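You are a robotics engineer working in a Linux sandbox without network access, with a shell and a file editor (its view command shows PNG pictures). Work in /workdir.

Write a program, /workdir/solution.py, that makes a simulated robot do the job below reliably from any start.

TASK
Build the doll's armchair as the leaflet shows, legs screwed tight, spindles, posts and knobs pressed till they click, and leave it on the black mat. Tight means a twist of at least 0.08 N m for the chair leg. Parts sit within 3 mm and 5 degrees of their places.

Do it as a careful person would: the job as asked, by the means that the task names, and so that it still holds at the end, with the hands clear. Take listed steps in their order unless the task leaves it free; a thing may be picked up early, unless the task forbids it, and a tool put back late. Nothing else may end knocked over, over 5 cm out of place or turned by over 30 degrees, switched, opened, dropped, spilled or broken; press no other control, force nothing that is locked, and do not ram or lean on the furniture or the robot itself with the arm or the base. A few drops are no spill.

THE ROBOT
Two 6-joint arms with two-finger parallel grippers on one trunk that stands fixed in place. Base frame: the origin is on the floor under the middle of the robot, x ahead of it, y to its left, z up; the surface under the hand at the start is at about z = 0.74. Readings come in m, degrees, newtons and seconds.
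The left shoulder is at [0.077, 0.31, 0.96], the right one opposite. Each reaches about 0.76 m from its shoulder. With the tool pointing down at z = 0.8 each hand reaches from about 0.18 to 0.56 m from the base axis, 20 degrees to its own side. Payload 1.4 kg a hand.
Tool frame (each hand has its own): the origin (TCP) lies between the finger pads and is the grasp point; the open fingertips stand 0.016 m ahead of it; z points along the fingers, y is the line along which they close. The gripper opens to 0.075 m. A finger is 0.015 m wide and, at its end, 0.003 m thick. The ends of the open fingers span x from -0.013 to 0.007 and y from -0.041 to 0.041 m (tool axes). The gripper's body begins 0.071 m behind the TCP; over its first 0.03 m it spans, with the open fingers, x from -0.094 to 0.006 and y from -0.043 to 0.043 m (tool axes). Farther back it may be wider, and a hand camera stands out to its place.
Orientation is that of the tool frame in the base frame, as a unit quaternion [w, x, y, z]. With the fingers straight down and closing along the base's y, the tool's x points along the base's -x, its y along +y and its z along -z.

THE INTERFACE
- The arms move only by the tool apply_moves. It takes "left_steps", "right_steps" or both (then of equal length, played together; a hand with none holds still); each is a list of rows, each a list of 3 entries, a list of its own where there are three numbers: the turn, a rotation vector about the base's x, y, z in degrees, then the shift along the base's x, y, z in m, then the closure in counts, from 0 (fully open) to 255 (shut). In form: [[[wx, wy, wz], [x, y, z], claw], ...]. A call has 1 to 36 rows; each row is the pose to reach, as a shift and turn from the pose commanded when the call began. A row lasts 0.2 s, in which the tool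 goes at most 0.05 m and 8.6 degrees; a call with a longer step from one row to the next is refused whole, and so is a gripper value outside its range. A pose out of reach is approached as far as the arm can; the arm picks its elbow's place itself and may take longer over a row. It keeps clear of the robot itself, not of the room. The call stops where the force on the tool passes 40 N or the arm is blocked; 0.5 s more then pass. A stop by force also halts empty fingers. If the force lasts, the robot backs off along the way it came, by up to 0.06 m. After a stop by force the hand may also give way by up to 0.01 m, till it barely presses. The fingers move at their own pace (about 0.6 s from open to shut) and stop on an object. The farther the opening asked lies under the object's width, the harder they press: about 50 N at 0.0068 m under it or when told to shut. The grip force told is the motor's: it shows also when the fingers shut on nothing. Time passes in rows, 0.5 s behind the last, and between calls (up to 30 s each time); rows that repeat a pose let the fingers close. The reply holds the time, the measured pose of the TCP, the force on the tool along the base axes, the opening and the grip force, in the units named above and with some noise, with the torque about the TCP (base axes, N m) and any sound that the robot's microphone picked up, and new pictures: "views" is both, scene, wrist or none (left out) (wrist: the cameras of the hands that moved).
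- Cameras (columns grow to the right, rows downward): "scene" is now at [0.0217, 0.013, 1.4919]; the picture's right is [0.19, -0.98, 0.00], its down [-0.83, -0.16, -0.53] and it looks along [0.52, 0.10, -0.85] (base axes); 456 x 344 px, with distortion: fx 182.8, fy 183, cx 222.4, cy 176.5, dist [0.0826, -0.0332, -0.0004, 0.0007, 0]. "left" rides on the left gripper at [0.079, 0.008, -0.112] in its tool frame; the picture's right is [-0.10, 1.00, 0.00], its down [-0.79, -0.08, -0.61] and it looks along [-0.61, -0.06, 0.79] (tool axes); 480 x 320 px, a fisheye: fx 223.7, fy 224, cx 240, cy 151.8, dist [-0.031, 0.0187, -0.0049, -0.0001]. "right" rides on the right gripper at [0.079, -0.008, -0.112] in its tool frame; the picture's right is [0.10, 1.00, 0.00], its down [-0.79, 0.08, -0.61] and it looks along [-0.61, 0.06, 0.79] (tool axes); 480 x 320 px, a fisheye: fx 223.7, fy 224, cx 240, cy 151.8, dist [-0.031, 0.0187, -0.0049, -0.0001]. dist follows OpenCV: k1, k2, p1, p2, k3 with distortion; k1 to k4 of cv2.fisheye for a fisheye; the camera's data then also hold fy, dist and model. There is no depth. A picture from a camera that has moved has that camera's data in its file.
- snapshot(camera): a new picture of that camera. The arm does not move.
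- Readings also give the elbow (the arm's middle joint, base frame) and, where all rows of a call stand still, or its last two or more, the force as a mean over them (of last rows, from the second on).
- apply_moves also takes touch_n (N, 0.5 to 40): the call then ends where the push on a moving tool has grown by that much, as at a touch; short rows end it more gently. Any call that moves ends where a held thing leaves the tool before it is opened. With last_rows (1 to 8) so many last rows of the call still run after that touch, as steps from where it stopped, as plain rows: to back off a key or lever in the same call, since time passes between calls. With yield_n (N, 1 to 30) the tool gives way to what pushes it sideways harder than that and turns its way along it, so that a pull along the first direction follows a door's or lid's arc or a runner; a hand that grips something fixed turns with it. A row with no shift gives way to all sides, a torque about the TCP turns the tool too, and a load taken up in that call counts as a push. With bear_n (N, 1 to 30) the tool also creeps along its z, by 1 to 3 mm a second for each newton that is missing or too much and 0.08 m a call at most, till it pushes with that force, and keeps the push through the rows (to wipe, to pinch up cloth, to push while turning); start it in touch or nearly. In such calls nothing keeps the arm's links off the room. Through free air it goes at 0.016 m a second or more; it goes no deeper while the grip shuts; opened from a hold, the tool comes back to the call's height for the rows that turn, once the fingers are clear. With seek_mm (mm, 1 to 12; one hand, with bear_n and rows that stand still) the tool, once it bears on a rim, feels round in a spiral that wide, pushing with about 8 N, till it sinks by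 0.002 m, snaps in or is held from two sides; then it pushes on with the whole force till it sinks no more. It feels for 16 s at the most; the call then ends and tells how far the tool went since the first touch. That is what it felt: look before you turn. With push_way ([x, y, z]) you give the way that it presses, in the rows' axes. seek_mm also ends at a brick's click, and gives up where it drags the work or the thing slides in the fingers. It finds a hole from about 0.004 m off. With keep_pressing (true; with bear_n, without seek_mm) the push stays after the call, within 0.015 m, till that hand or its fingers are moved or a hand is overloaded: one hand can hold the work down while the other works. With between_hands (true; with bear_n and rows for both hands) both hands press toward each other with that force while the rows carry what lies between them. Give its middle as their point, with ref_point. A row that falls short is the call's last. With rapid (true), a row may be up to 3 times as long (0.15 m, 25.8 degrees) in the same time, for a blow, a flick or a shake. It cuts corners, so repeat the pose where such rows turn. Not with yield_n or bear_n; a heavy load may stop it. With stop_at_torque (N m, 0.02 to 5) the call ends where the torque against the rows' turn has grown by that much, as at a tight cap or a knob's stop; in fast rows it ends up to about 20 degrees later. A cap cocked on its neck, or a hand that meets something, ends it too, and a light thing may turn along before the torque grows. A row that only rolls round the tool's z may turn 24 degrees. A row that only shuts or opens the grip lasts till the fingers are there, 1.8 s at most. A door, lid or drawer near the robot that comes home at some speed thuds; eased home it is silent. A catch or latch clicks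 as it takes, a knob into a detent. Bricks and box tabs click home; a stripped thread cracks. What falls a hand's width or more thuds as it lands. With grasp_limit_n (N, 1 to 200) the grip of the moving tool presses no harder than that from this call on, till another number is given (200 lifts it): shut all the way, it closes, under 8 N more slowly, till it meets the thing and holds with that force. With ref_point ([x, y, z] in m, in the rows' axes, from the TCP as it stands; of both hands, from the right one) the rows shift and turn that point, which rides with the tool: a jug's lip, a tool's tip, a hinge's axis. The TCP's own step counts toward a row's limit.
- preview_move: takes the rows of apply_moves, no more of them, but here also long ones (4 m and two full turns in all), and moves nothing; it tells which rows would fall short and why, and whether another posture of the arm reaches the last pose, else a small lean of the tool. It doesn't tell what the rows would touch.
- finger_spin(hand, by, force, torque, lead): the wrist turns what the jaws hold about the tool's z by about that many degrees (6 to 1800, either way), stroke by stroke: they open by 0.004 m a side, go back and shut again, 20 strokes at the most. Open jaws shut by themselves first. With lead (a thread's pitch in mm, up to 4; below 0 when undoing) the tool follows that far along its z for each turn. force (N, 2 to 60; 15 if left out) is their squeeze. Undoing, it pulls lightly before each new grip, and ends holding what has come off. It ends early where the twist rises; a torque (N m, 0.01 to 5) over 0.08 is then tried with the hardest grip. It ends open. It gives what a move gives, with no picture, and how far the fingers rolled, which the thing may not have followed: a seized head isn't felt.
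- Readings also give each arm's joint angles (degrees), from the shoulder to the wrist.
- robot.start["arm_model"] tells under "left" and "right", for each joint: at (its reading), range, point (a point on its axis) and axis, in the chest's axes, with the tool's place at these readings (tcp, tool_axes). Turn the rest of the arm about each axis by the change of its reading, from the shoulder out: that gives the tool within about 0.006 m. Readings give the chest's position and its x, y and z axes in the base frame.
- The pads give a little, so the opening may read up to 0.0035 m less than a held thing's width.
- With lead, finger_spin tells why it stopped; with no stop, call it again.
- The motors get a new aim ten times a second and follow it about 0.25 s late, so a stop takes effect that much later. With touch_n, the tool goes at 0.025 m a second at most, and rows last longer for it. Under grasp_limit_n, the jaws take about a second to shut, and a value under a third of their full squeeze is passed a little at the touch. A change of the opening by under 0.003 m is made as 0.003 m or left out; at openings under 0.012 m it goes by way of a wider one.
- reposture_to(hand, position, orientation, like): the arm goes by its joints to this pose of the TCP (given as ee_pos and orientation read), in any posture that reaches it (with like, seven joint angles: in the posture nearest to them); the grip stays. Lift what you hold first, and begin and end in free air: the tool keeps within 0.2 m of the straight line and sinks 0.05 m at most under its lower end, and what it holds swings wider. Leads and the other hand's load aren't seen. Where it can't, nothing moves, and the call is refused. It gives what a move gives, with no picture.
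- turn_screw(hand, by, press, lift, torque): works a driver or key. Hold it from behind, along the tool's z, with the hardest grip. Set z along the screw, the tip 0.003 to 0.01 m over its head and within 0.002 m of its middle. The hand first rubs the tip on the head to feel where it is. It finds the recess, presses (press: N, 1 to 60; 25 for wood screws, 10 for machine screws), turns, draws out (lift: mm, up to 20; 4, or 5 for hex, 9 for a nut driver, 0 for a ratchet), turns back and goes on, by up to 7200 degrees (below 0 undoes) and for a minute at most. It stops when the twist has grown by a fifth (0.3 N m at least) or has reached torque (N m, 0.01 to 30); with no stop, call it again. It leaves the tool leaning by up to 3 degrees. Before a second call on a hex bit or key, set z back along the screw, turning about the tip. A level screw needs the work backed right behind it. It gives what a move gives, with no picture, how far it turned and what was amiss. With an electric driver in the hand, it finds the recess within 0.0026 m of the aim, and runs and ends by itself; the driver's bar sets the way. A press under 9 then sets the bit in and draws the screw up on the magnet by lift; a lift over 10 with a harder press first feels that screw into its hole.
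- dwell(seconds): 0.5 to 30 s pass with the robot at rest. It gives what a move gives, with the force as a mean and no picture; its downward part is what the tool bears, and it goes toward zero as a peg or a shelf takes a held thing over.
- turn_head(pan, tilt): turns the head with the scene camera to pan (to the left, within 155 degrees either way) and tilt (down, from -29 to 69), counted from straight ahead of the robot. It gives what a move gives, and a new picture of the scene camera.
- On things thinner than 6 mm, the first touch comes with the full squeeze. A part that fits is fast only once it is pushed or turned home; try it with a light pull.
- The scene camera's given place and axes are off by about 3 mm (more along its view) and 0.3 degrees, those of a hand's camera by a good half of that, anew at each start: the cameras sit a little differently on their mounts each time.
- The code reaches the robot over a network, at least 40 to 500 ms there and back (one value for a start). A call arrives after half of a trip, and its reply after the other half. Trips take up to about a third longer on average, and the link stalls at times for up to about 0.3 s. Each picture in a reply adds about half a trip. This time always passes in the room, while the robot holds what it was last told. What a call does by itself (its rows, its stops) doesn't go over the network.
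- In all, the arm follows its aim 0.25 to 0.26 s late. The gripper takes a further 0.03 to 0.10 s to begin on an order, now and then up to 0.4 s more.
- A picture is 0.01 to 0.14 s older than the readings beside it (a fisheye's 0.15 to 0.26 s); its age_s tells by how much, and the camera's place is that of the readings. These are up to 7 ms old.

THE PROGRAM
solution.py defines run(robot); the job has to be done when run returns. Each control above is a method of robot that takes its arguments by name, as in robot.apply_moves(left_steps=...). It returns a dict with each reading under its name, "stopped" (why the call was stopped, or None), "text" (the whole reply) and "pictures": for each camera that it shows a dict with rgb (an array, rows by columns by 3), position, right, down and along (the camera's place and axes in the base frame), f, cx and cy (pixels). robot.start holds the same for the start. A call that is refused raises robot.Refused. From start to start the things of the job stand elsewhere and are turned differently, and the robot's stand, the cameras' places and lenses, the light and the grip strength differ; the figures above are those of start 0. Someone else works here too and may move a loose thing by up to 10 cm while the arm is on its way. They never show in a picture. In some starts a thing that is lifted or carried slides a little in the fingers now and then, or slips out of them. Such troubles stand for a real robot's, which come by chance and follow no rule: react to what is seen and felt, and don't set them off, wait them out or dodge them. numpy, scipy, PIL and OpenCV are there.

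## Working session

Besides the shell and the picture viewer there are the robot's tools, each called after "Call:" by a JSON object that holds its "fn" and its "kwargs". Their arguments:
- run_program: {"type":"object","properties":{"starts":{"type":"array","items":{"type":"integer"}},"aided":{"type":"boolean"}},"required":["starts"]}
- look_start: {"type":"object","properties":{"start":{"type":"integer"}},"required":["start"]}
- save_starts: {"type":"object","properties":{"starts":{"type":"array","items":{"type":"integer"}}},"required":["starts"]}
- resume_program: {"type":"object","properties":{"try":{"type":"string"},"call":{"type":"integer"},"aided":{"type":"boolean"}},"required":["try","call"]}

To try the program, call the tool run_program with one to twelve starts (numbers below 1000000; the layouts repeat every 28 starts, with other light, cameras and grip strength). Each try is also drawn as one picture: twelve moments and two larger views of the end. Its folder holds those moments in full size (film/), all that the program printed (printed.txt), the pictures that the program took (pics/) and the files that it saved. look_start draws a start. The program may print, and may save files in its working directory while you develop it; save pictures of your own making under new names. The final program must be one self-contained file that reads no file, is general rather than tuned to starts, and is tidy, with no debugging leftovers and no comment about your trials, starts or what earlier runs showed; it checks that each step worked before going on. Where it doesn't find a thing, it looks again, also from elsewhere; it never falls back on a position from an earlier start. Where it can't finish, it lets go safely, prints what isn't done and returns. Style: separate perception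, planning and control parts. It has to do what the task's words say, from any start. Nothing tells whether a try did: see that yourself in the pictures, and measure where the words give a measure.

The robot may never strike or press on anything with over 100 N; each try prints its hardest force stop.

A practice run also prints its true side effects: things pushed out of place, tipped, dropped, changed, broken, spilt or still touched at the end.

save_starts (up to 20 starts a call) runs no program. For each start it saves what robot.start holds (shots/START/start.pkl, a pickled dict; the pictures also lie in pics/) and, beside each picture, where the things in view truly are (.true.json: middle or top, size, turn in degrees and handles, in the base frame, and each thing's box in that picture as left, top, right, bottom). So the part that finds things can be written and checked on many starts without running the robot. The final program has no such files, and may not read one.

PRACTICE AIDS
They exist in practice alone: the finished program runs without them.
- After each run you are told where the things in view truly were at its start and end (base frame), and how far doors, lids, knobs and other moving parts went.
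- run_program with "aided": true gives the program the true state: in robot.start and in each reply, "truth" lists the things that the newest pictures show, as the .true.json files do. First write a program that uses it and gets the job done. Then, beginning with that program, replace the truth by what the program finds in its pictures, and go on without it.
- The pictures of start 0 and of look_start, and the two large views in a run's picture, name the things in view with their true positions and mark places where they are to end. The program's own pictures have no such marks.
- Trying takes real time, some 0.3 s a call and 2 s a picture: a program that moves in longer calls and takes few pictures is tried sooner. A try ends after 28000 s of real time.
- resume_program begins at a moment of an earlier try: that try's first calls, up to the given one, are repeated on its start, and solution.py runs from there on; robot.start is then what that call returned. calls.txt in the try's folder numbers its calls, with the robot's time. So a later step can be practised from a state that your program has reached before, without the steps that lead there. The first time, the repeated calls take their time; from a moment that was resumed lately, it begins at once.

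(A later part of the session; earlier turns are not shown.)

View /workdir/view/a.png

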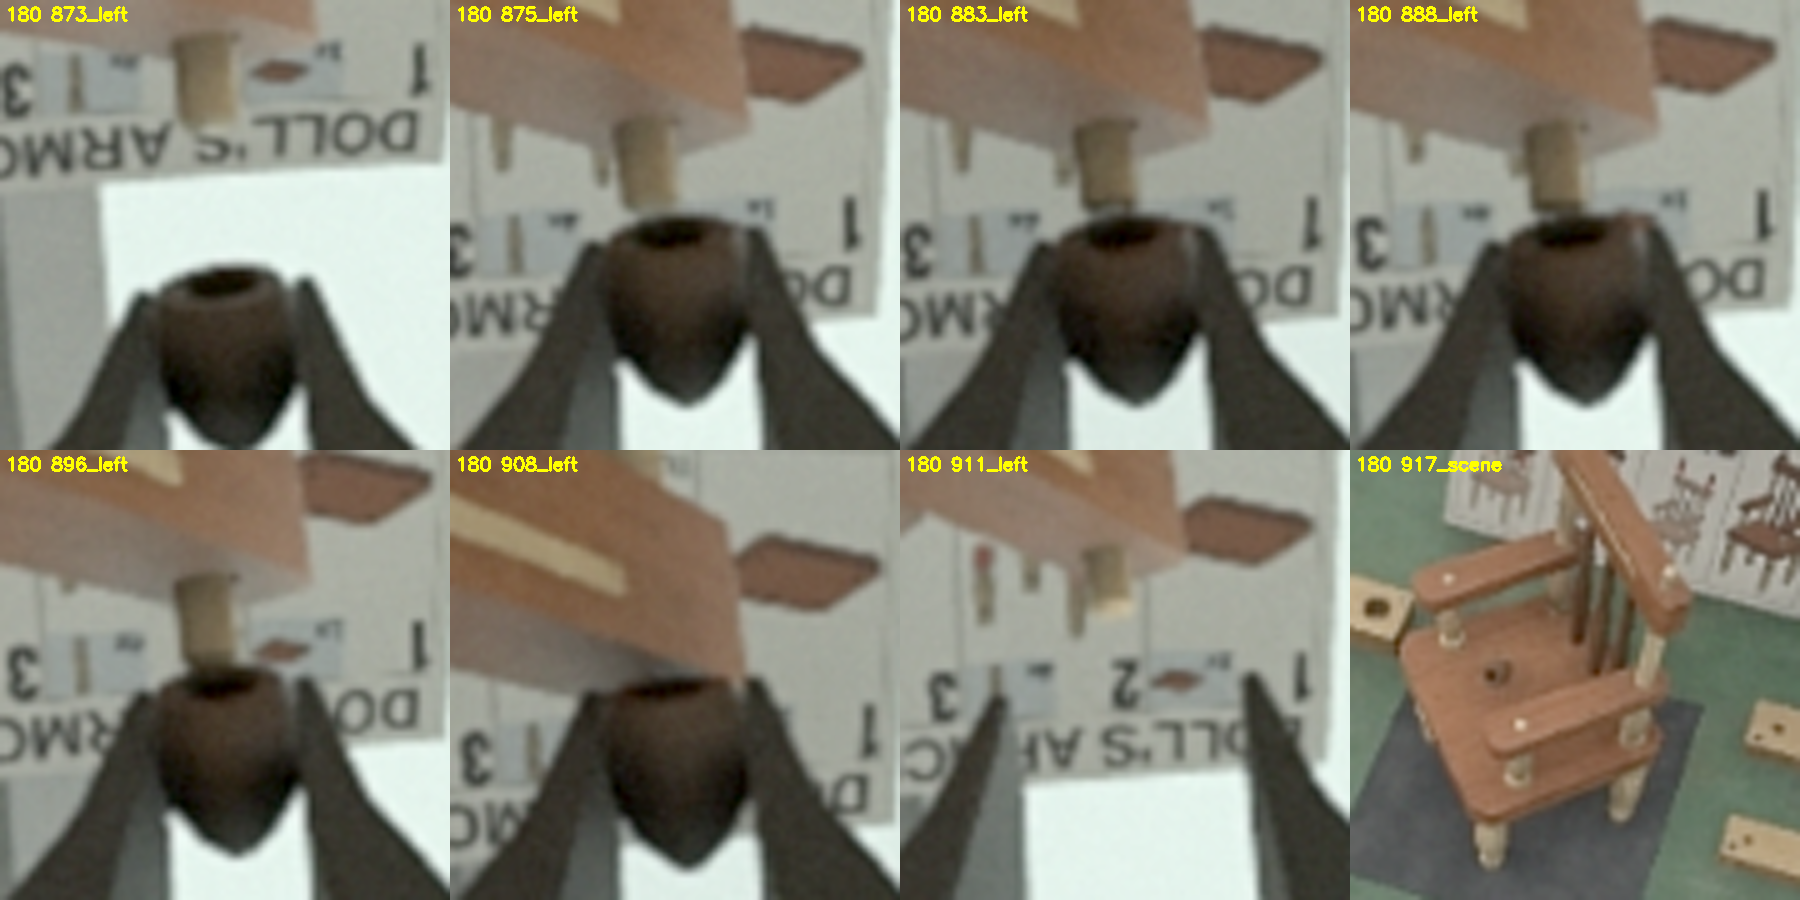

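View /workdir/view/b.png

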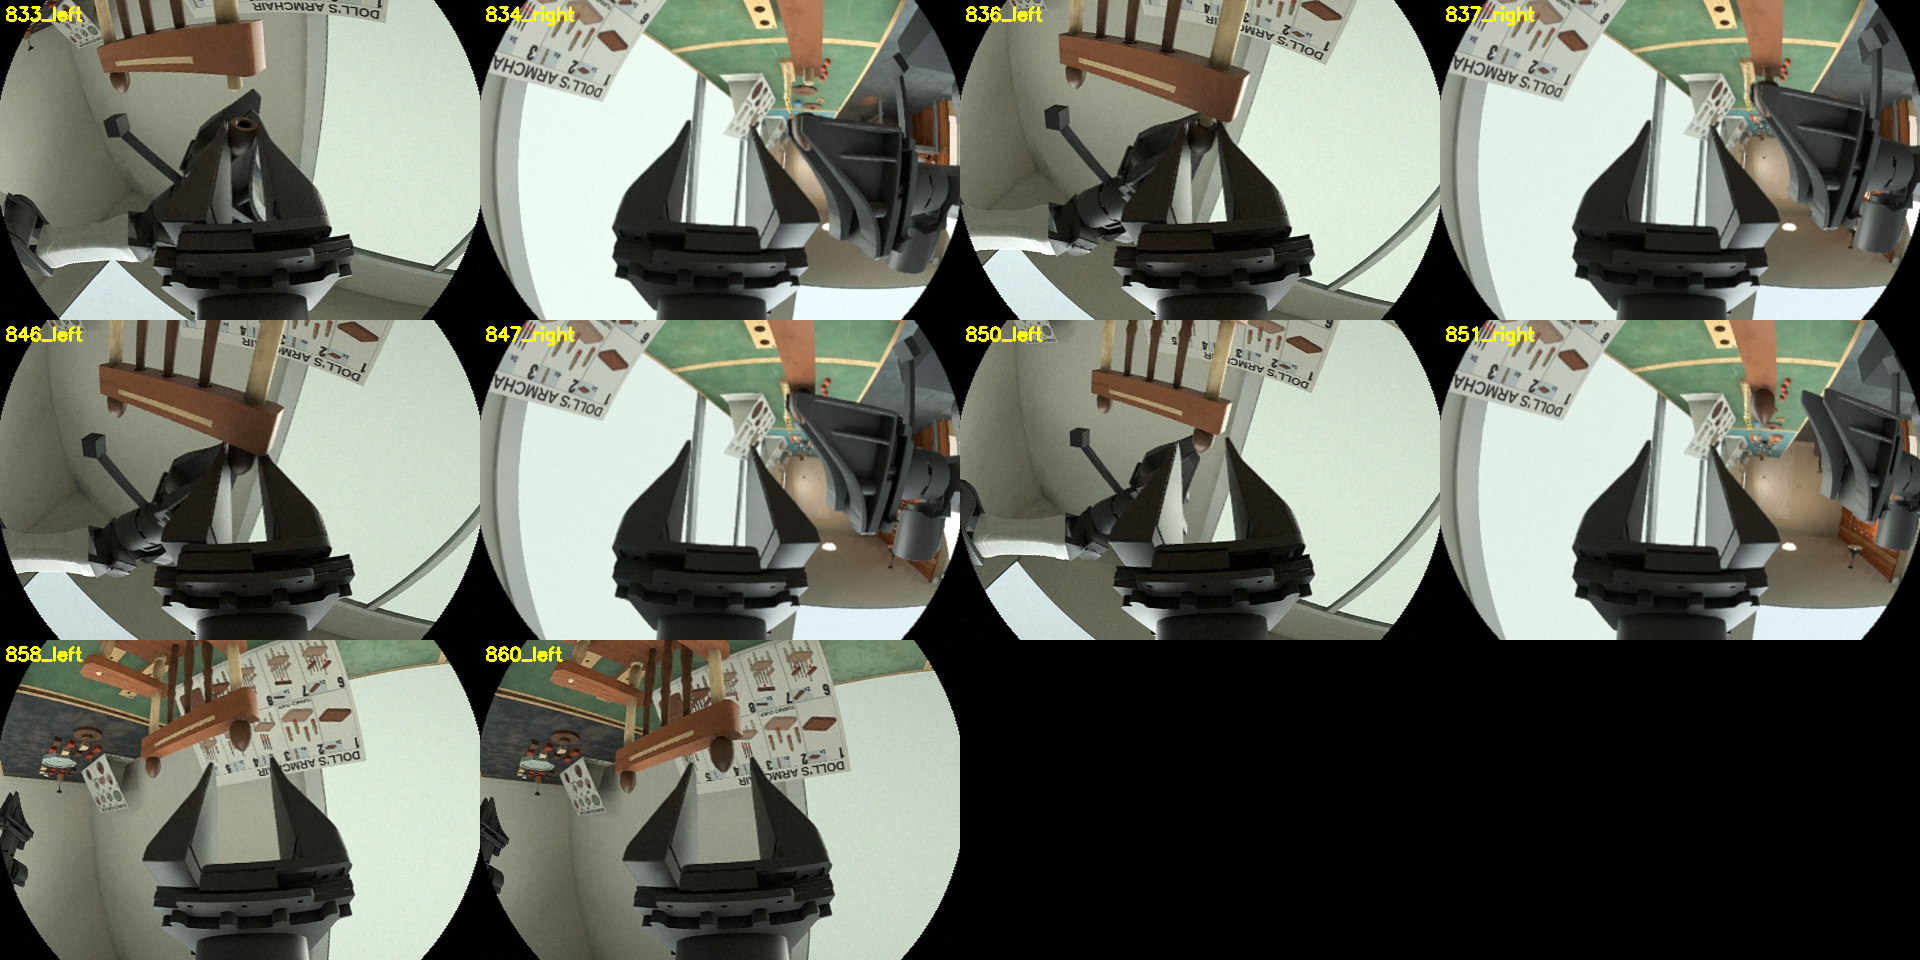

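```bash
cd /workdir; cat src/e_planning.py; sed -n 1,135p src/b1_models.py
```

```text
# ======================================================================================
# Planning: clearances and routes.
# ======================================================================================

ROUTE_MARGIN = 0.015
SELF_MARGIN = 0.005
PEDESTAL_MARGINS = (0.01, 0.01, 0.002)
JOINT_LEVERS = vec(0.45, 0.45, 0.35, 0.28, 0.22, 0.12)


class Stuck(Exception):
    """A step cannot be done, or did not work. If a part is given, that should be looked for anew."""

    def __init__(self, message, part=None):
        super().__init__(message)
        self.part = part


class NoWay(Stuck):
    """No free way to a pose was found."""


def clearance(probes, obstacles, enough=0.03):
    """For each placing of a set of balls in a stack, the least distance to any obstacle; what is beyond enough is not told apart."""
    least = np.full(len(probes), enough)
    if not probes.size:
        return least
    middles = probes[:, np.r_[probes[0, :, :3].argmin(0), probes[0, :, :3].argmax(0)], :3].mean(1)
    radius = (np.linalg.norm(probes[0, :, :3] - middles[0], axis=-1) + probes[0, :, 3]).max()
    for thing in obstacles:
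        near = np.flatnonzero(thing.clearance(middles) < radius + enough)
        if len(near):
            least[near] = np.minimum(least[near], (thing.clearance(probes[near, :, :3]) - probes[near, :, 3]).min(1))
    return least


class Space:
    """The room that one hand has to move in, at some opening and with what it holds.

    Unless others are given, the other hand counts where it is now. With bare, the load is left out.
    """

    def __init__(self, world, hand, width=None, ignoring=(), others=None, bare=False):
        self.hand, self.pedestal = hand, world.pedestal
        width = hand.width if width is None else width
        load = world.assembly(hand.held) if hand.held else []
        things = world.surroundings() + (world.other(hand).things if others is None else others)
        self.floor = [world.mat, world.border]
        self.obstacles = [thing for thing in things if thing not in [*load, *ignoring, *self.floor, world.bench, world.pedestal]]
        self.obstacles += [Thing("neighbours", NEIGHBOURS, np.eye(4), parent=world.station),
                           Thing("pedestal", PEDESTAL, shift(SELF_MARGIN))]
        fingers, housing, camera = (np.vstack([carry_probes(thing.local, thing.probes) for thing in things])
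                                    for things in np.split(np.array(hand.body(None, hand.q, width)[:4]), (2, 3)))
        for group in (fingers, housing, camera):
            group[:, 3] += 0.03 * np.maximum(np.linalg.norm(group[:, :3], axis=1) - 0.02, 0)
        self.groups = [fingers, housing, camera] + [carry_probes(inverse(hand.T) @ part.T, part.probes) for part in load if not bare]

    def clearance(self, q, tools=None):
        """The clearance at each of a stack of joint vectors. The fingers may come nearer to the bench than the rest.

        The robot keeps its distance from its pedestal by where it reads the hand to be, so that counts as well.
        """
        frames = self.hand.linkage.links(q)
        tools = frames[-1] @ self.hand.error_at(q) if tools is None else tools
        stacks = [carry_probes(tools, group) for group in self.groups]
        stacks += [carry_probes(frames[joint] @ place, shapes[0].probes[:-16:6]) for joint, place, shapes in LINKS[1:]]
        over_bench = [clearance(stack, self.floor) for stack in stacks]
        over_bench[0] += 0.005 * (over_bench[0] > -0.0005)
        on_upper_arm = carry_probes(inverse(frames[1]) @ tools, self.groups[2])
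        own = clearance(on_upper_arm, [Thing("link", LINKS[0][2], np.eye(4))], 0.03 + 2 * SELF_MARGIN) - 2 * SELF_MARGIN
        as_read = [clearance(carry_probes(frames[-1], group), [self.pedestal], 0.07) - margin - self.hand.wariness
                   for group, margin in zip(self.groups, PEDESTAL_MARGINS)]
        return np.min(over_bench + as_read + [own] + [clearance(stack, self.obstacles) for stack in stacks], axis=0)

    def clearance_at(self, tools):
        """The clearance at each of a stack of true tool poses; negative where the arm cannot get there."""
        def of_batch(some):
            q = self.hand.joints_for(some)
            return np.where(leeway(q) > 1, self.clearance(np.nan_to_num(q), some), -1.0)

        return in_batches(of_batch, tools)

    def withdrawal(self, T):
        """A pose straight back from T, in the plane of the pads, where the hand is well clear; None if there is none."""
        distances, angles = np.arange(0, 0.091, 0.0075), np.radians(vec(0, 25, 50, 75, -25))
        ways = T @ np.array([[shift(d * math.sin(a), 0, -d * math.cos(a)) for d in distances] for a in angles])
        room = self.clearance_at(ways.reshape(-1, 4, 4)).reshape(ways.shape[:2])
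        free = np.minimum.accumulate(room[:, 1:], axis=1) > np.clip(room[0, 0] - 0.001, -0.003, 0.002)
        merit = np.minimum(room, ROUTE_MARGIN)[:, 1:] - 0.05 * np.abs(distances[1:] - 0.05) - 0.002 * np.abs(angles)[:, None]
        return ways[:, 1:][free][merit[free].argmax()] if free.any() else None

    def passes(self, a, b, room_a, room_b):
        """Whether the straight way between two joint vectors is free. Near its ends it may be as tight as they are."""
        span = length(np.radians(b - a) * JOINT_LEVERS)
        share = np.linspace(0, 1, int(span / 0.012) + 3)[1:-1]
        needed = np.minimum(ROUTE_MARGIN, np.minimum(room_a + 0.1 * span * share, room_b + 0.1 * span * (1 - share))) - 0.002
        return all((self.clearance(a + np.outer(share[i::3], b - a)) > needed[i::3]).all() for i in range(min(3, len(share))))

    def waypoints(self, start, goal, count):
        """Postures above and around the straight way, and those that the arm has lately passed through."""
        random = np.random.default_rng(count + len(self.hand.barred))
        share = np.clip(random.uniform(-0.3, 1.3, (count, 1)), 0, 1)
        tools = self.hand.linkage.tool(start + share * (goal - start) + random.normal(0, 1, (count, 6)) * count / 25)
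        tools[:, :3, 3] += random.uniform((-0.1, -0.06, 0), (0.03, 0.06, 0.3), (count, 3)) * random.uniform(0.2, 1, (count, 1))
        q = self.hand.linkage.joints(tools)
        q[:, 3:] = np.clip(q[:, 3:], JOINT_LIMITS[3:, 0] + 6, JOINT_LIMITS[3:, 1] - 6)
        return np.vstack([q[leeway(q) > 4], self.hand.visited])

    def blocked_near(self, end, room, nodes):
        """For each of some joint vectors, whether the straight way to it from an end of a route is blocked right at that end."""
        spans, steps = np.linalg.norm(np.radians(nodes - end) * JOINT_LEVERS, axis=1) + 1e-9, (0.012, 0.03, 0.06)
        return np.any([self.clearance(end + np.minimum(step / spans, 1)[:, None] * (nodes - end))
                       < min(ROUTE_MARGIN, room + 0.1 * step) - 0.002 for step in steps], axis=0)

    def route(self, goal):
        """Joint vectors that lead to the goal on free straight ways."""
        ends = np.array([self.hand.q, goal])
        end_room = self.clearance(ends)
        if self.passes(*ends, *end_room):
            return [goal]
        for count in (100, 400):
            vias = self.waypoints(*ends, count)
            room = self.clearance(vias)
            nodes, room = np.vstack([ends, vias[room > ROUTE_MARGIN]]), np.r_[end_room, room[room > ROUTE_MARGIN]]
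            cost = np.linalg.norm(np.radians(nodes[:, None] - nodes) * JOINT_LEVERS, axis=-1) + 0.02
            cost += 0.5 * (np.maximum(1.0 - origin(self.hand.linkage.tool(nodes))[:, 2], 0) + 4 * (0.03 - room))
            cost[0, 2:][self.blocked_near(ends[0], room[0], nodes[2:])] = np.inf
            cost[2:, 1][self.blocked_near(ends[1], room[1], nodes[2:])] = np.inf
            cost[0, 1], free = np.inf, set()
            for _ in range(count // 2):
                way = cheapest_way(cost, 0, 1)
                if way is None:
                    break
                for a, b in zip(way, way[1:]):
                    if (a, b) not in free and not self.passes(nodes[a], nodes[b], room[a], room[b]):
                        cost[a, b] = np.inf
                        cost[:, b] += 0.03 * (b != 1)
                        cost[a] += 0.03 * (a != 0)
                        break
                    free.add((a, b))
                else:
                    return list(nodes[way[1:]])
        raise NoWay(f"no free way for the {self.hand.side} hand")


def straight_way(hand, poses):
    """Joint vectors that take a hand on straight lines through some poses; None if that is out of its reach."""
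    tools = []
    for start, end in zip([hand.T, *poses], poses):
        distance, angle = gap(start, end)
        count = int(max(distance / 0.015, angle / 5)) + 1
        tools += [blend(start, end, (i + 1) / count) for i in range(count)]
    corners = hand.joints_for(np.array(tools))
    within = leeway(corners) >= -3
    return np.clip(corners[within], *JOINT_LIMITS.T) if within[-1] and (~within).sum() <= 2 else None


def cheapest_way(cost, start, goal):
    total, before = dijkstra(np.where(np.isfinite(cost), cost, 0), indices=start, return_predecessors=True)
    if not np.isfinite(total[goal]):
        return None
    way = [goal]
    while way[0] != start:
        way.insert(0, before[way[0]])
    return way


# ======================================================================================
# Models of the kit, the workplace and the hands. Shapes are in millimetres.
# Every part goes on along its own -z. The seat's origin is the middle of its top; x runs to its back.
# ======================================================================================

TABLE = 0.74
MAT_TOP = TABLE + 0.002
MAT_SIDE = 0.25
BENCH_SPAN = vec([(-0.225, -0.48), (0.48, 0.48)])

# Log ratios of red to green and of green to blue, and a quarter of the log brightness, all against the bench.
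TINTS = {"bench": (0, 0, 0), "mat": (0.18, -0.22, -0.1), "border": (0.38, 0.1, 0.11), "rack": (0.41, 0.13, 0.03),
         "paper": (0.24, -0.17, 0.05), "maple": (0.36, 0.1, 0.07), "cherry": (0.63, 0.11, 0.03),
         "walnut": (0.52, 0.14, -0.11), "robot": (0.19, -0.16, -0.15), "steel": (0.23, -0.18, 0.08),
         "gold": (0.33, -0.02, 0.2)}


def millimetres(*values):
    return vec(*values) / 1000


def through(x, y, bottom, top, radius):
    return [Hole(x, y, top, radius, 1), Hole(x, y, bottom, radius, -1)]


STUDS = mirrored([(-55.5, 64), (58.5, 64)])
SPINDLE_HOLES = [(53, 30), (53, 0), (53, -30)]
TALL_POST_HOLES = mirrored([(53, 64)])
SHORT_POST_HOLES = mirrored([(-35, 64)])
POST_FOOT = [(0, 3.7), (12, 3.7), (12.01, 8.9), (18, 8.9), (21.5, 6.3), (28, 8.1), (36, 9), (44, 8.5), (56.5, 6.2), (62, 8.4), (66, 8.8)]

SHAPES = {
    "seat": [Board(mirrored([(-75, 71.5), (-63.3, 84), (64.6, 80), (75, 69.6)]), -18, 0, "cherry")]
    + [Turning([(-29, 2), (-18, 2)], "steel", (x, y, 0)) for x, y in STUDS]
    + [Hole(x, y, 0, 3.1, 1) for x, y in SPINDLE_HOLES] + [Hole(x, y, 0, 4.2, 1) for x, y in TALL_POST_HOLES + SHORT_POST_HOLES],
    "leg": [Turning([(0, 11.8), (20, 11.6), (24.5, 8.2), (29.5, 10.2), (35, 8.2), (44, 10.1), (52, 11.7), (60, 11.9),
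                     (72, 9.8), (83, 7.6), (87, 9), (100, 6.7)], "maple")],
    "spindle": [Turning([(0, 2.5), (12, 2.5), (12.01, 4.7), (22, 5.6), (28, 4.3), (45, 5.9), (60, 6.4), (72, 5.9), (90, 4.2),
                         (97, 5.2), (104, 4.3), (125, 3.7), (145, 3.1), (145.01, 2.6), (156, 2.6)], "walnut")],
    "tall post": [Turning(POST_FOOT + [(66.01, 6), (146, 6), (146.01, 4), (184, 4)], "maple")],
    "short post": [Turning(POST_FOOT + [(66.01, 4), (82, 4)], "maple")],
    "arm": [Board(mirrored([(-63.7, 8), (-56, 15), (56.5, 12.6), (63.7, 7)]), 0, 14, "cherry")]
    + through(-39.5, 0, 0, 14, 4.3) + through(48.5, 0, 0, 14, 6.2),
    "crest": [Board(mirrored([(-10, 76.3), (-6.3, 80), (6.3, 80), (10, 76.3)]), 0, 26, "cherry")]
    + through(0, 64, 0, 26, 4.4) + through(0, -64, 0, 26, 4.4) + [Inlay(x, 18, 86, 6) for x in (-10, 10)],
    "knob": [Turning([(0, 8), (3, 9.1), (7, 9.5), (11, 9.3), (15, 8.3), (19, 5.9), (24, 1.8)], "walnut"), Hole(0, 0, 0, 4.5, -1)],
}

# The least turn about its z that leaves a part as it was; zero for a turned part.
SYMMETRY = {name: 0 if isinstance(shapes[0], Turning) else 180 if name == "crest" else 360 for name, shapes in SHAPES.items()}


class Seating(NamedTuple):
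    """A place on the chair: what goes there, its pose when home, and the heights above that at which it may catch on a rim."""
    name: str
    pose: np.ndarray
    mouths: np.ndarray


def seatings(name, places, height, *mouths, turned=0):
    return [Seating(name, pose(millimetres(x, y, height)) @ turn(x=turned), millimetres(mouths)) for x, y in places]


LEG_SEATINGS = seatings("leg", STUDS, -18, 11, turned=180)
UPPER_SEATINGS = [seatings("spindle", SPINDLE_HOLES, -12, 12), seatings("tall post", TALL_POST_HOLES, -12, 12),
                  seatings("short post", SHORT_POST_HOLES, -12, 12), seatings("arm", mirrored([(4.5, 64)]), 54, 118, 80, 16),
                  seatings("crest", [(53, 0)], 134, 38, 10), seatings("knob", TALL_POST_HOLES, 160, 12)]


def lying(name, foot, head):
    """The pose of a turned part that rests on its side, touching at two heights of its profile."""
    shape = SHAPES[name][0]
    (low, high), (wide, narrow) = millimetres(foot, head), shape.radius_at(millimetres(foot, head))
    return on_table(name, turn(y=90 + math.degrees(math.atan2(wide - narrow, high - low))))


def resting(balls, middle, T):
    """Something made of balls and turned like this, resting on the plane z = 0 with its middle over the origin."""
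    balls = carry_probes(T, balls)
    return shift(*-carry(T, middle)[:2], -(balls[:, 2] - balls[:, 3]).min()) @ T


def on_table(name, T):
    return resting(SHAPES[name][0].probes, SHAPES[name][0].centre, T)


# The ways in which each part can lie on the bench, and how far the chair has turned over when it lies on its side.
SIDE_ANGLE = 96.0
RESTS = {"leg": [lying("leg", 5, 60), on_table("leg", np.eye(4))],
         "spindle": [lying("spindle", 60, 97)],
         "tall post": [lying("tall post", 66, 146), lying("tall post", 36, 66)],
         "short post": [lying("short post", 16, 66)],
         "arm": [on_table("arm", np.eye(4)), on_table("arm", turn(x=90))],
         "crest": [on_table("crest", turn(y=angle)) for angle in (0, 90, -90, 180)],
         "knob": [lying("knob", 6, 9), on_table("knob", np.eye(4)), on_table("knob", turn(y=110))]}

# A rack: its middle from the mat's middle, its size, the height of the rods' feet, their pitch, and the rods.
RACKS = [((110, 256), (52, 221, 28), 6, 56, ["leg"] * 4),
         ((0, -235), (36, 128, 20), 8, 46, ["spindle"] * 3),
         ((110, -260), (44, 188, 20), 8, 48, ["tall post"] * 2 + ["short post"] * 2)]

MAT = [Board(oblong(250, 250), 0, 2, "mat")]
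CHAIR_ROOM = [Turning([(0, 120), (100, 135), (190, 135), (200, 115), (300, 115)], None)]
BENCH = [Board(mirrored([(-210.5, 464.5), (465, 464.5)]), -1, 0, "bench")]
BENCH_BORDER = [Board(mirrored([(-225, 480), (480, 480)]), -30, -0.2, "border")]
BEYOND_BENCH = [Board(mirrored([(-225, 495), (480, 495)]), -2, -0.4, "border"),
                Board(mirrored([(-270, 540), (480, 540)]), -2, -0.6, "bench")]
NEIGHBOURS = [Board([(x, side * y) for x in (-300, 700) for y in (545, 1000)], -30, 30, None) for side in (1, -1)]
LEAFLET = [Solid(millimetres(mirrored([(0, 212, 0), (152, 212, 263), (170, 212, 0)])), "paper")]
PEDESTAL = [Board(mirrored([(-70, 405), (157, 405)]), 600, 893, "robot"), Turning([(893, 40), (1450, 25)], "robot", (-40, 0, 0))]


def finger_shapes(side):
    """One finger, in the tool's axes, with its pad in the plane y = 0."""
    knuckle = [(5, -0.5, -8), (5, 6.9, -8), (-22, -0.5, -8), (-22, 6.9, -8)]
    root = [(x, y, -50.7) for x in (5, -65) for y in (3.3, 24.5)]
    tip = [(x, y, 16) for x in (5, -5.3) for y in (0, 2.9)] + [(-13.3, 0, 7.7), (-13.3, 3.9, 7.7)]
    carrier = [(x, y, z) for x in (5, -90) for y in (3.3, 25) for z in (-58, -71)]
    return [Solid(millimetres(corners) * (1, side, 1), "robot") for corners in (tip + knuckle, knuckle + root, root + carrier)]


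FINGERS = {side: finger_shapes(side) for side in (1, -1)}
HOUSING = [Board(mirrored([(-94, 43), (6, 43)]), -92, -63, "robot"), Turning([(-200, 30), (-92, 30)], "robot", (-44, 0, 0))]
CAMERA = [Board(mirrored([(64, 22), (98, 22)]), -135, -100, "robot"), Board(mirrored([(-20, 12), (64, 12)]), -135, -112, "robot")]

# The arm's links: the number of the joint that carries each, its place there, and its shapes.
LINKS = [(1, np.eye(4), [Turning([(-40, 42), (305, 42)], "robot")]),
         (2, shift(z=0.06) @ turn(y=90), [Turning([(-45, 48), (30, 48), (50, 33), (210, 33), (220, 42), (285, 42)], "robot")]),
         (3, shift(z=0.025) @ turn(y=90), [Turning([(0, 40), (74, 40)], "robot")]),
         (3, shift(0.074), [Turning([(-35, 36), (100, 38)], "robot")])]
```

```bash
cd /workdir; cat tools/t101.py; cat tools/libw.py; grep -n "def viewpoint" -A48 src/f_grasping.py; cat src/g_control.py | sed -n 100,221p
```

```text
exec(open('/workdir/tools/replay.py').read())
R=Replay('023_start176',8); R.w,R.mount=loads(open('/tmp/w176.pkl','rb').read()); w=R.w; L,Rt=w.hands; c=w.parts[3]
g=min(GRIPS['crest'],key=lambda g:min(gap(Rt.T,c.T@S@g.pose@shift(z=-0.6*BACK_OFF))[0]*1000+gap(Rt.T,c.T@S@g.pose)[1] for S in SPINS['crest']))
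c.parent,c.local,c.state,Rt.held,c.grip=Rt,inverse(g.pose),'held',c,g; first=c.local
for a in (751,755,766,777,785,798,810,822,833,847,850,862,873,884,896,911):
    pics={**R.load(a,0.04),**R.load(a+1,0.0195)}; c.doubt=widen(c.doubt,3*c.drift()); w.chair.doubt=2*w.chair.drift()
    miss=w.track(pics,[c,w.chair]); true,doubt=c.local,c.doubt; views=[w.view(n,p) for n,p in pics.items()]; out=[]
    for off in (-0.028,-0.014,0.014,0.028):
        c.local=true@shift(y=off); c.doubt=c.drift(); w.find_ends(c,views); out.append(round(1000*gap(c.local,true)[0]))
    c.local,c.doubt=true,doubt
    print(a,[p.name for p in miss],tw(inverse(first)@c.local),'in chair',(carry(inverse(w.chair.T),c.position)*1000).round(1),'chair',w.chair.position.round(3),out,flush=True)
w,pics,subj=look('runs/022_start135/look/0789.pkl'); FE=World.find_ends; World.find_ends=lambda *a:None; w.track(pics,subj); v=w.view(*list(pics.items())[0]); a=overlay(Outline(v,subj,w.scene(v))); FE(w,subj[0],[v]); cv2.imwrite('view/a.png',np.hstack([a,overlay(Outline(v,subj,w.scene(v)))])[200:])
exec(open('/workdir/tools/libd.py').read())
def true_world(s):
    b,T=pickle.load(open(f'/workdir/worlds/{s}.pkl','rb')); w=loads(b); arms=iter(w.parts[1:3])
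    for h in w.hands: h.forget_trouble(); h.visited=np.zeros((0,6))
    for t in T['things']:
        c=t.get('centre')
        if t['name']=='chair seat': w.chair.local=shift(c[0],c[1],MAT_TOP)@turn(z=t['yaw']-90)@turn(x=180); w.chair.state='loose'
        if t['name']=='chair arm': p=next(arms); p.local=shift(c[0],c[1],TABLE)@turn(z=t['yaw']+90); p.state='loose'
        if t['name']=='crest rail': p=w.parts[3]; p.local=shift(c[0],c[1],TABLE)@turn(z=t['yaw']-90); p.state='loose'
    return w
def mount(w,seating):
    p=next(p for p in w.parts if p.name==seating.name and p.state!='mounted'); p.parent,p.local,p.state=w.chair,seating.pose,'mounted'; return p
259:def viewpoint(world, hand, point, others=None, distance=0.2, across=None, part=None):
260-    """A free tool pose from which a hand's camera sees a point, or a part that is there; if a direction is given, from across that."""
261-    tools, costs = [], []
262-    for bearing, elevation, aside, reach in itertools.product(range(-120, 121, 15), (20, 35, 50, 65, 80), (-25, 0, 25), (0.85, 1.1, 1.4)):
263-        T = tool_pose((0, 0, 0), bearing + aside, max(72 - elevation, 2))
264-        sight = tool_pose((0, 0, 0), bearing, 90 - elevation)[:3, 2]
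265-        tools.append(pose(point - distance * reach * sight - carry(T, origin(hand.camera.local))) @ T)
266-        alike = 0 if across is None else math.cos(math.radians(bearing - heading(across))) ** 2
267-        costs.append(2 * reach + 1.5 * alike + abs(elevation - 40) / 50 + abs(aside) / 200)
268-    tools = np.array(tools)
269-    q = hand.rough_joints(tools)
270-    costs += strain(hand, q) + np.maximum(45 - np.nan_to_num(q[:, 2]), 0) / 15 + 0.3 * np.linalg.norm(origin(tools) - hand.position, axis=1)
271-    costs[origin(tools)[:, 2] < TABLE + 0.055] = np.inf
272-    space = Space(world, hand, others=others)
273-    hiding = [thing for thing in space.obstacles if part not in thing.lineage() and thing.clearance(point[None])[0] > 0.001]
274-    around, best, most = point + np.outer(np.linspace(-0.005, 0.009, 5), (0, 0, 1)), None, 0
275-    for some in np.array_split(np.argsort(costs), 25):
276-        some = some[np.isfinite(costs[some])]
277-        for T in tools[some][space.clearance_at(tools[some]) > 0.02] if len(some) else []:
278-            count = in_sight(origin(T @ hand.camera.local), around, hiding).sum()
279-            if count == len(around):
280-                return T
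281-            if count > most:
282-                best, most = T, count
283-    return best
284-
285-
286-def plan_strokes(world, leg):
287-    """The hand, the grip and the widest range of turns in which a leg on its stud can be turned."""
288-    angles, plans = np.arange(0, 360, 5), []
289-    for hand, grip in itertools.product(world.hands, GRIPS["leg"][:4]):
290-        tools = leg.T @ turns(2, angles) @ grip.pose
291-        q = hand.rough_joints(np.array([tools, tools @ shift(z=-0.02)]))
292-        free = (leeway(q) > 4).all(0) & (np.abs(q[0, :, 4]) < 65) & (q[0, :, 2] > 44)
293-        space = Space(world, hand, grip.width + 2 * FINGER_GAP, [leg], others=[], bare=True)
294-        free[free] = space.clearance_at(tools[free]) > 0.012
295-        for first in np.flatnonzero(free & ~np.roll(free, 1)):
296-            span = angles[np.roll(free, -first).argmin() - 1]
297-            used = min(span, 170)
298-            plans.append((used / (1 + grip.cost), hand, grip, angles[first] + (span + used) / 2, used))
299-    for _, hand, grip, first, span in sorted(plans, key=lambda plan: -plan[0]):
300-        angles = [angle for angle in np.arange(first, first - span - 1, -5)
301-                  if leeway(hand.joints_for(leg.T @ turn(z=angle) @ grip.pose)) > 3]
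302-        runs = np.split(angles, np.flatnonzero(np.diff(angles) < -5) + 1)
303-        run = max(runs, key=len)
304-        if len(run) > max(4, span / 10):
305-            return hand, grip, run[0], run[0] - run[-1]
306-    raise Stuck("no room to turn a leg")
307-
    lengths = np.minimum(1, np.minimum(np.arange(count) + 1, count - np.arange(count)) / 3)
    along = np.cumsum(lengths) / lengths.sum() * marks[-1]
    return list(np.stack([np.interp(along, marks, column) for column in corners.T], 1))


class Rig:
    """The robot's controls, in terms of true poses."""

    def __init__(self, robot, world):
        self.robot, self.world = robot, world
        self.servos = {hand: Servo(hand) for hand in world.hands}
        self.clicked = False

    def call(self, control, **arguments):
        try:
            reply = getattr(self.robot, control)(**arguments)
        except self.robot.Refused as refusal:
            for servo in self.servos.values():
                servo.forget()
            raise Stuck(f"{control} was refused: {refusal}") from refusal
        if "left_ee_pos" in reply:
            for hand in self.world.hands:
                hand.read(reply)
        self.clicked |= "click" in reply["text"] or "snap" in reply["text"].replace("snapshot", "")
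        return reply

    def play(self, hand, aims, later=False):
        """Send joint aims, now or along with the next ones. Tells why the robot stopped, if it did."""
        servo = self.servos[hand]
        servo.enqueue(aims)
        while servo.queue and not later:
            reply = self.call("apply_moves", **{hand.side + "_steps": servo.rows()}, **servo.settings)
            servo.settings = {}
            if reply["stopped"]:
                servo.forget()
                return reply["stopped"]
            if short := re.search(r"out of reach.*?row (\d+).*", reply["text"]):
                servo.forget(int(short[1]) - 1)
                hand.wariness += 0.005 * ("robot's body" in short[0])
                return short[0]
        return None

    def sweep(self, hand, corners, step, free=True):
        path, servo = paced(hand, corners, step), self.servos[hand]
        stopped = self.play(hand, servo.aims(path))
        if free and not stopped:
            last = path[-1] - path[max(len(path) - 4, 0)]
            servo.learn(np.sign(last) * (np.abs(last) > 0.5))
        return stopped

    def glide(self, hand, *poses, step=0.012, free=True):
        """Move the tool on straight lines through these poses."""
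        corners = straight_way(hand, poses)
        if corners is None:
            raise Stuck(f"a straight move is out of the {hand.side} hand's reach")
        return self.sweep(hand, corners, step, free)

    def travel(self, hand, T, step=0.04):
        """Take the tool to a pose by a free way."""
        goal = hand.joints_for(T)
        if leeway(goal) < 0:
            raise Stuck(f"a pose is out of the {hand.side} hand's reach")
        route = Space(self.world, hand).route(goal)
        hand.visited = np.vstack([hand.visited, hand.q, *route[:-1]])[-12:]
        stopped = self.sweep(hand, route, step)
        miss = length(np.radians(goal - hand.q) * JOINT_LEVERS)
        if stopped or miss < 0.012:
            return stopped
        if miss > 0.025:
            self.servos[hand].forget()
        return self.sweep(hand, [goal], step)

    def settle(self, hand, T, points=((0, 0, 0.01),), within=0.0006, slack=0.002, tries=5):
        """Nudge the joints until points of the tool are level with where this pose has them, and about as high."""
        servo = self.servos[hand]
        for _ in range(tries):
            miss = carry(T, points) - carry(hand.T, points)
            if np.abs(miss[:, :2]).max() < within and np.abs(miss[:, 2]).max() < slack and gap(T, hand.T)[1] < 1.0:
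                return True
            goal = hand.joints_for(T)
            if leeway(goal) < 0:
                return False
            joints = np.abs(np.radians(goal - hand.q)) * JOINT_LEVERS > within / 3
            if self.play(hand, [servo.correction(goal, joints)] * 2):
                return False
        return False

    def exert(self, hand, force=None, point=None, rows=2, later=False):
        """Wind the joints up so that the hand exerts a force at a point that rides with it; with no force, relax."""
        servo = self.servos[hand]
        relaxed = servo.aim - servo.load(hand.q)
        if force is None:
            relaxed = np.clip(relaxed, hand.q + servo.bias - servo.friction, hand.q + servo.bias + servo.friction)
        servo.push = None if force is None else (vec(force), carry(inverse(hand.T), point))
        return self.play(hand, list(np.linspace(servo.aim, relaxed + servo.load(hand.q), rows + 1)[1:]), later)

    def push(self, hand, force, point):
        """Build up a force and take it off again within one call, since a call must not end with the arm far behind its aim."""
        servo, relaxed = self.servos[hand], self.servos[hand].aim
        self.exert(hand, force, point, rows=20, later=True)
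        stopped = self.play(hand, [servo.aim] * 3 + list(np.linspace(servo.aim, relaxed, 11)[1:]))
        servo.push = None
        return stopped

    @staticmethod
    def aim_for(hand, force, point):
        """The pose at which a hand is aimed while it exerts a force at a point."""
        return hand.linkage.tool(hand.q + wind_up(hand.linkage, hand.q, force, carry(inverse(hand.T), point))) @ hand.error_at(hand.q)

    def set_opening(self, hand, width, later=False):
        servo = self.servos[hand]
        servo.claw = claw_for(width)
        return self.play(hand, [servo.aim] * 2, later)

    def shut(self, hand, squeeze=FULL_SQUEEZE, later=False):
        servo = self.servos[hand]
        if squeeze != servo.squeeze:
            servo.squeeze, servo.settings = squeeze, {"grasp_limit_n": squeeze}
        return self.set_opening(hand, 0.0, later)

    def pictures(self, *cameras):
        return {name: self.call("snapshot", camera=name)["pictures"][name] for name in cameras}
```

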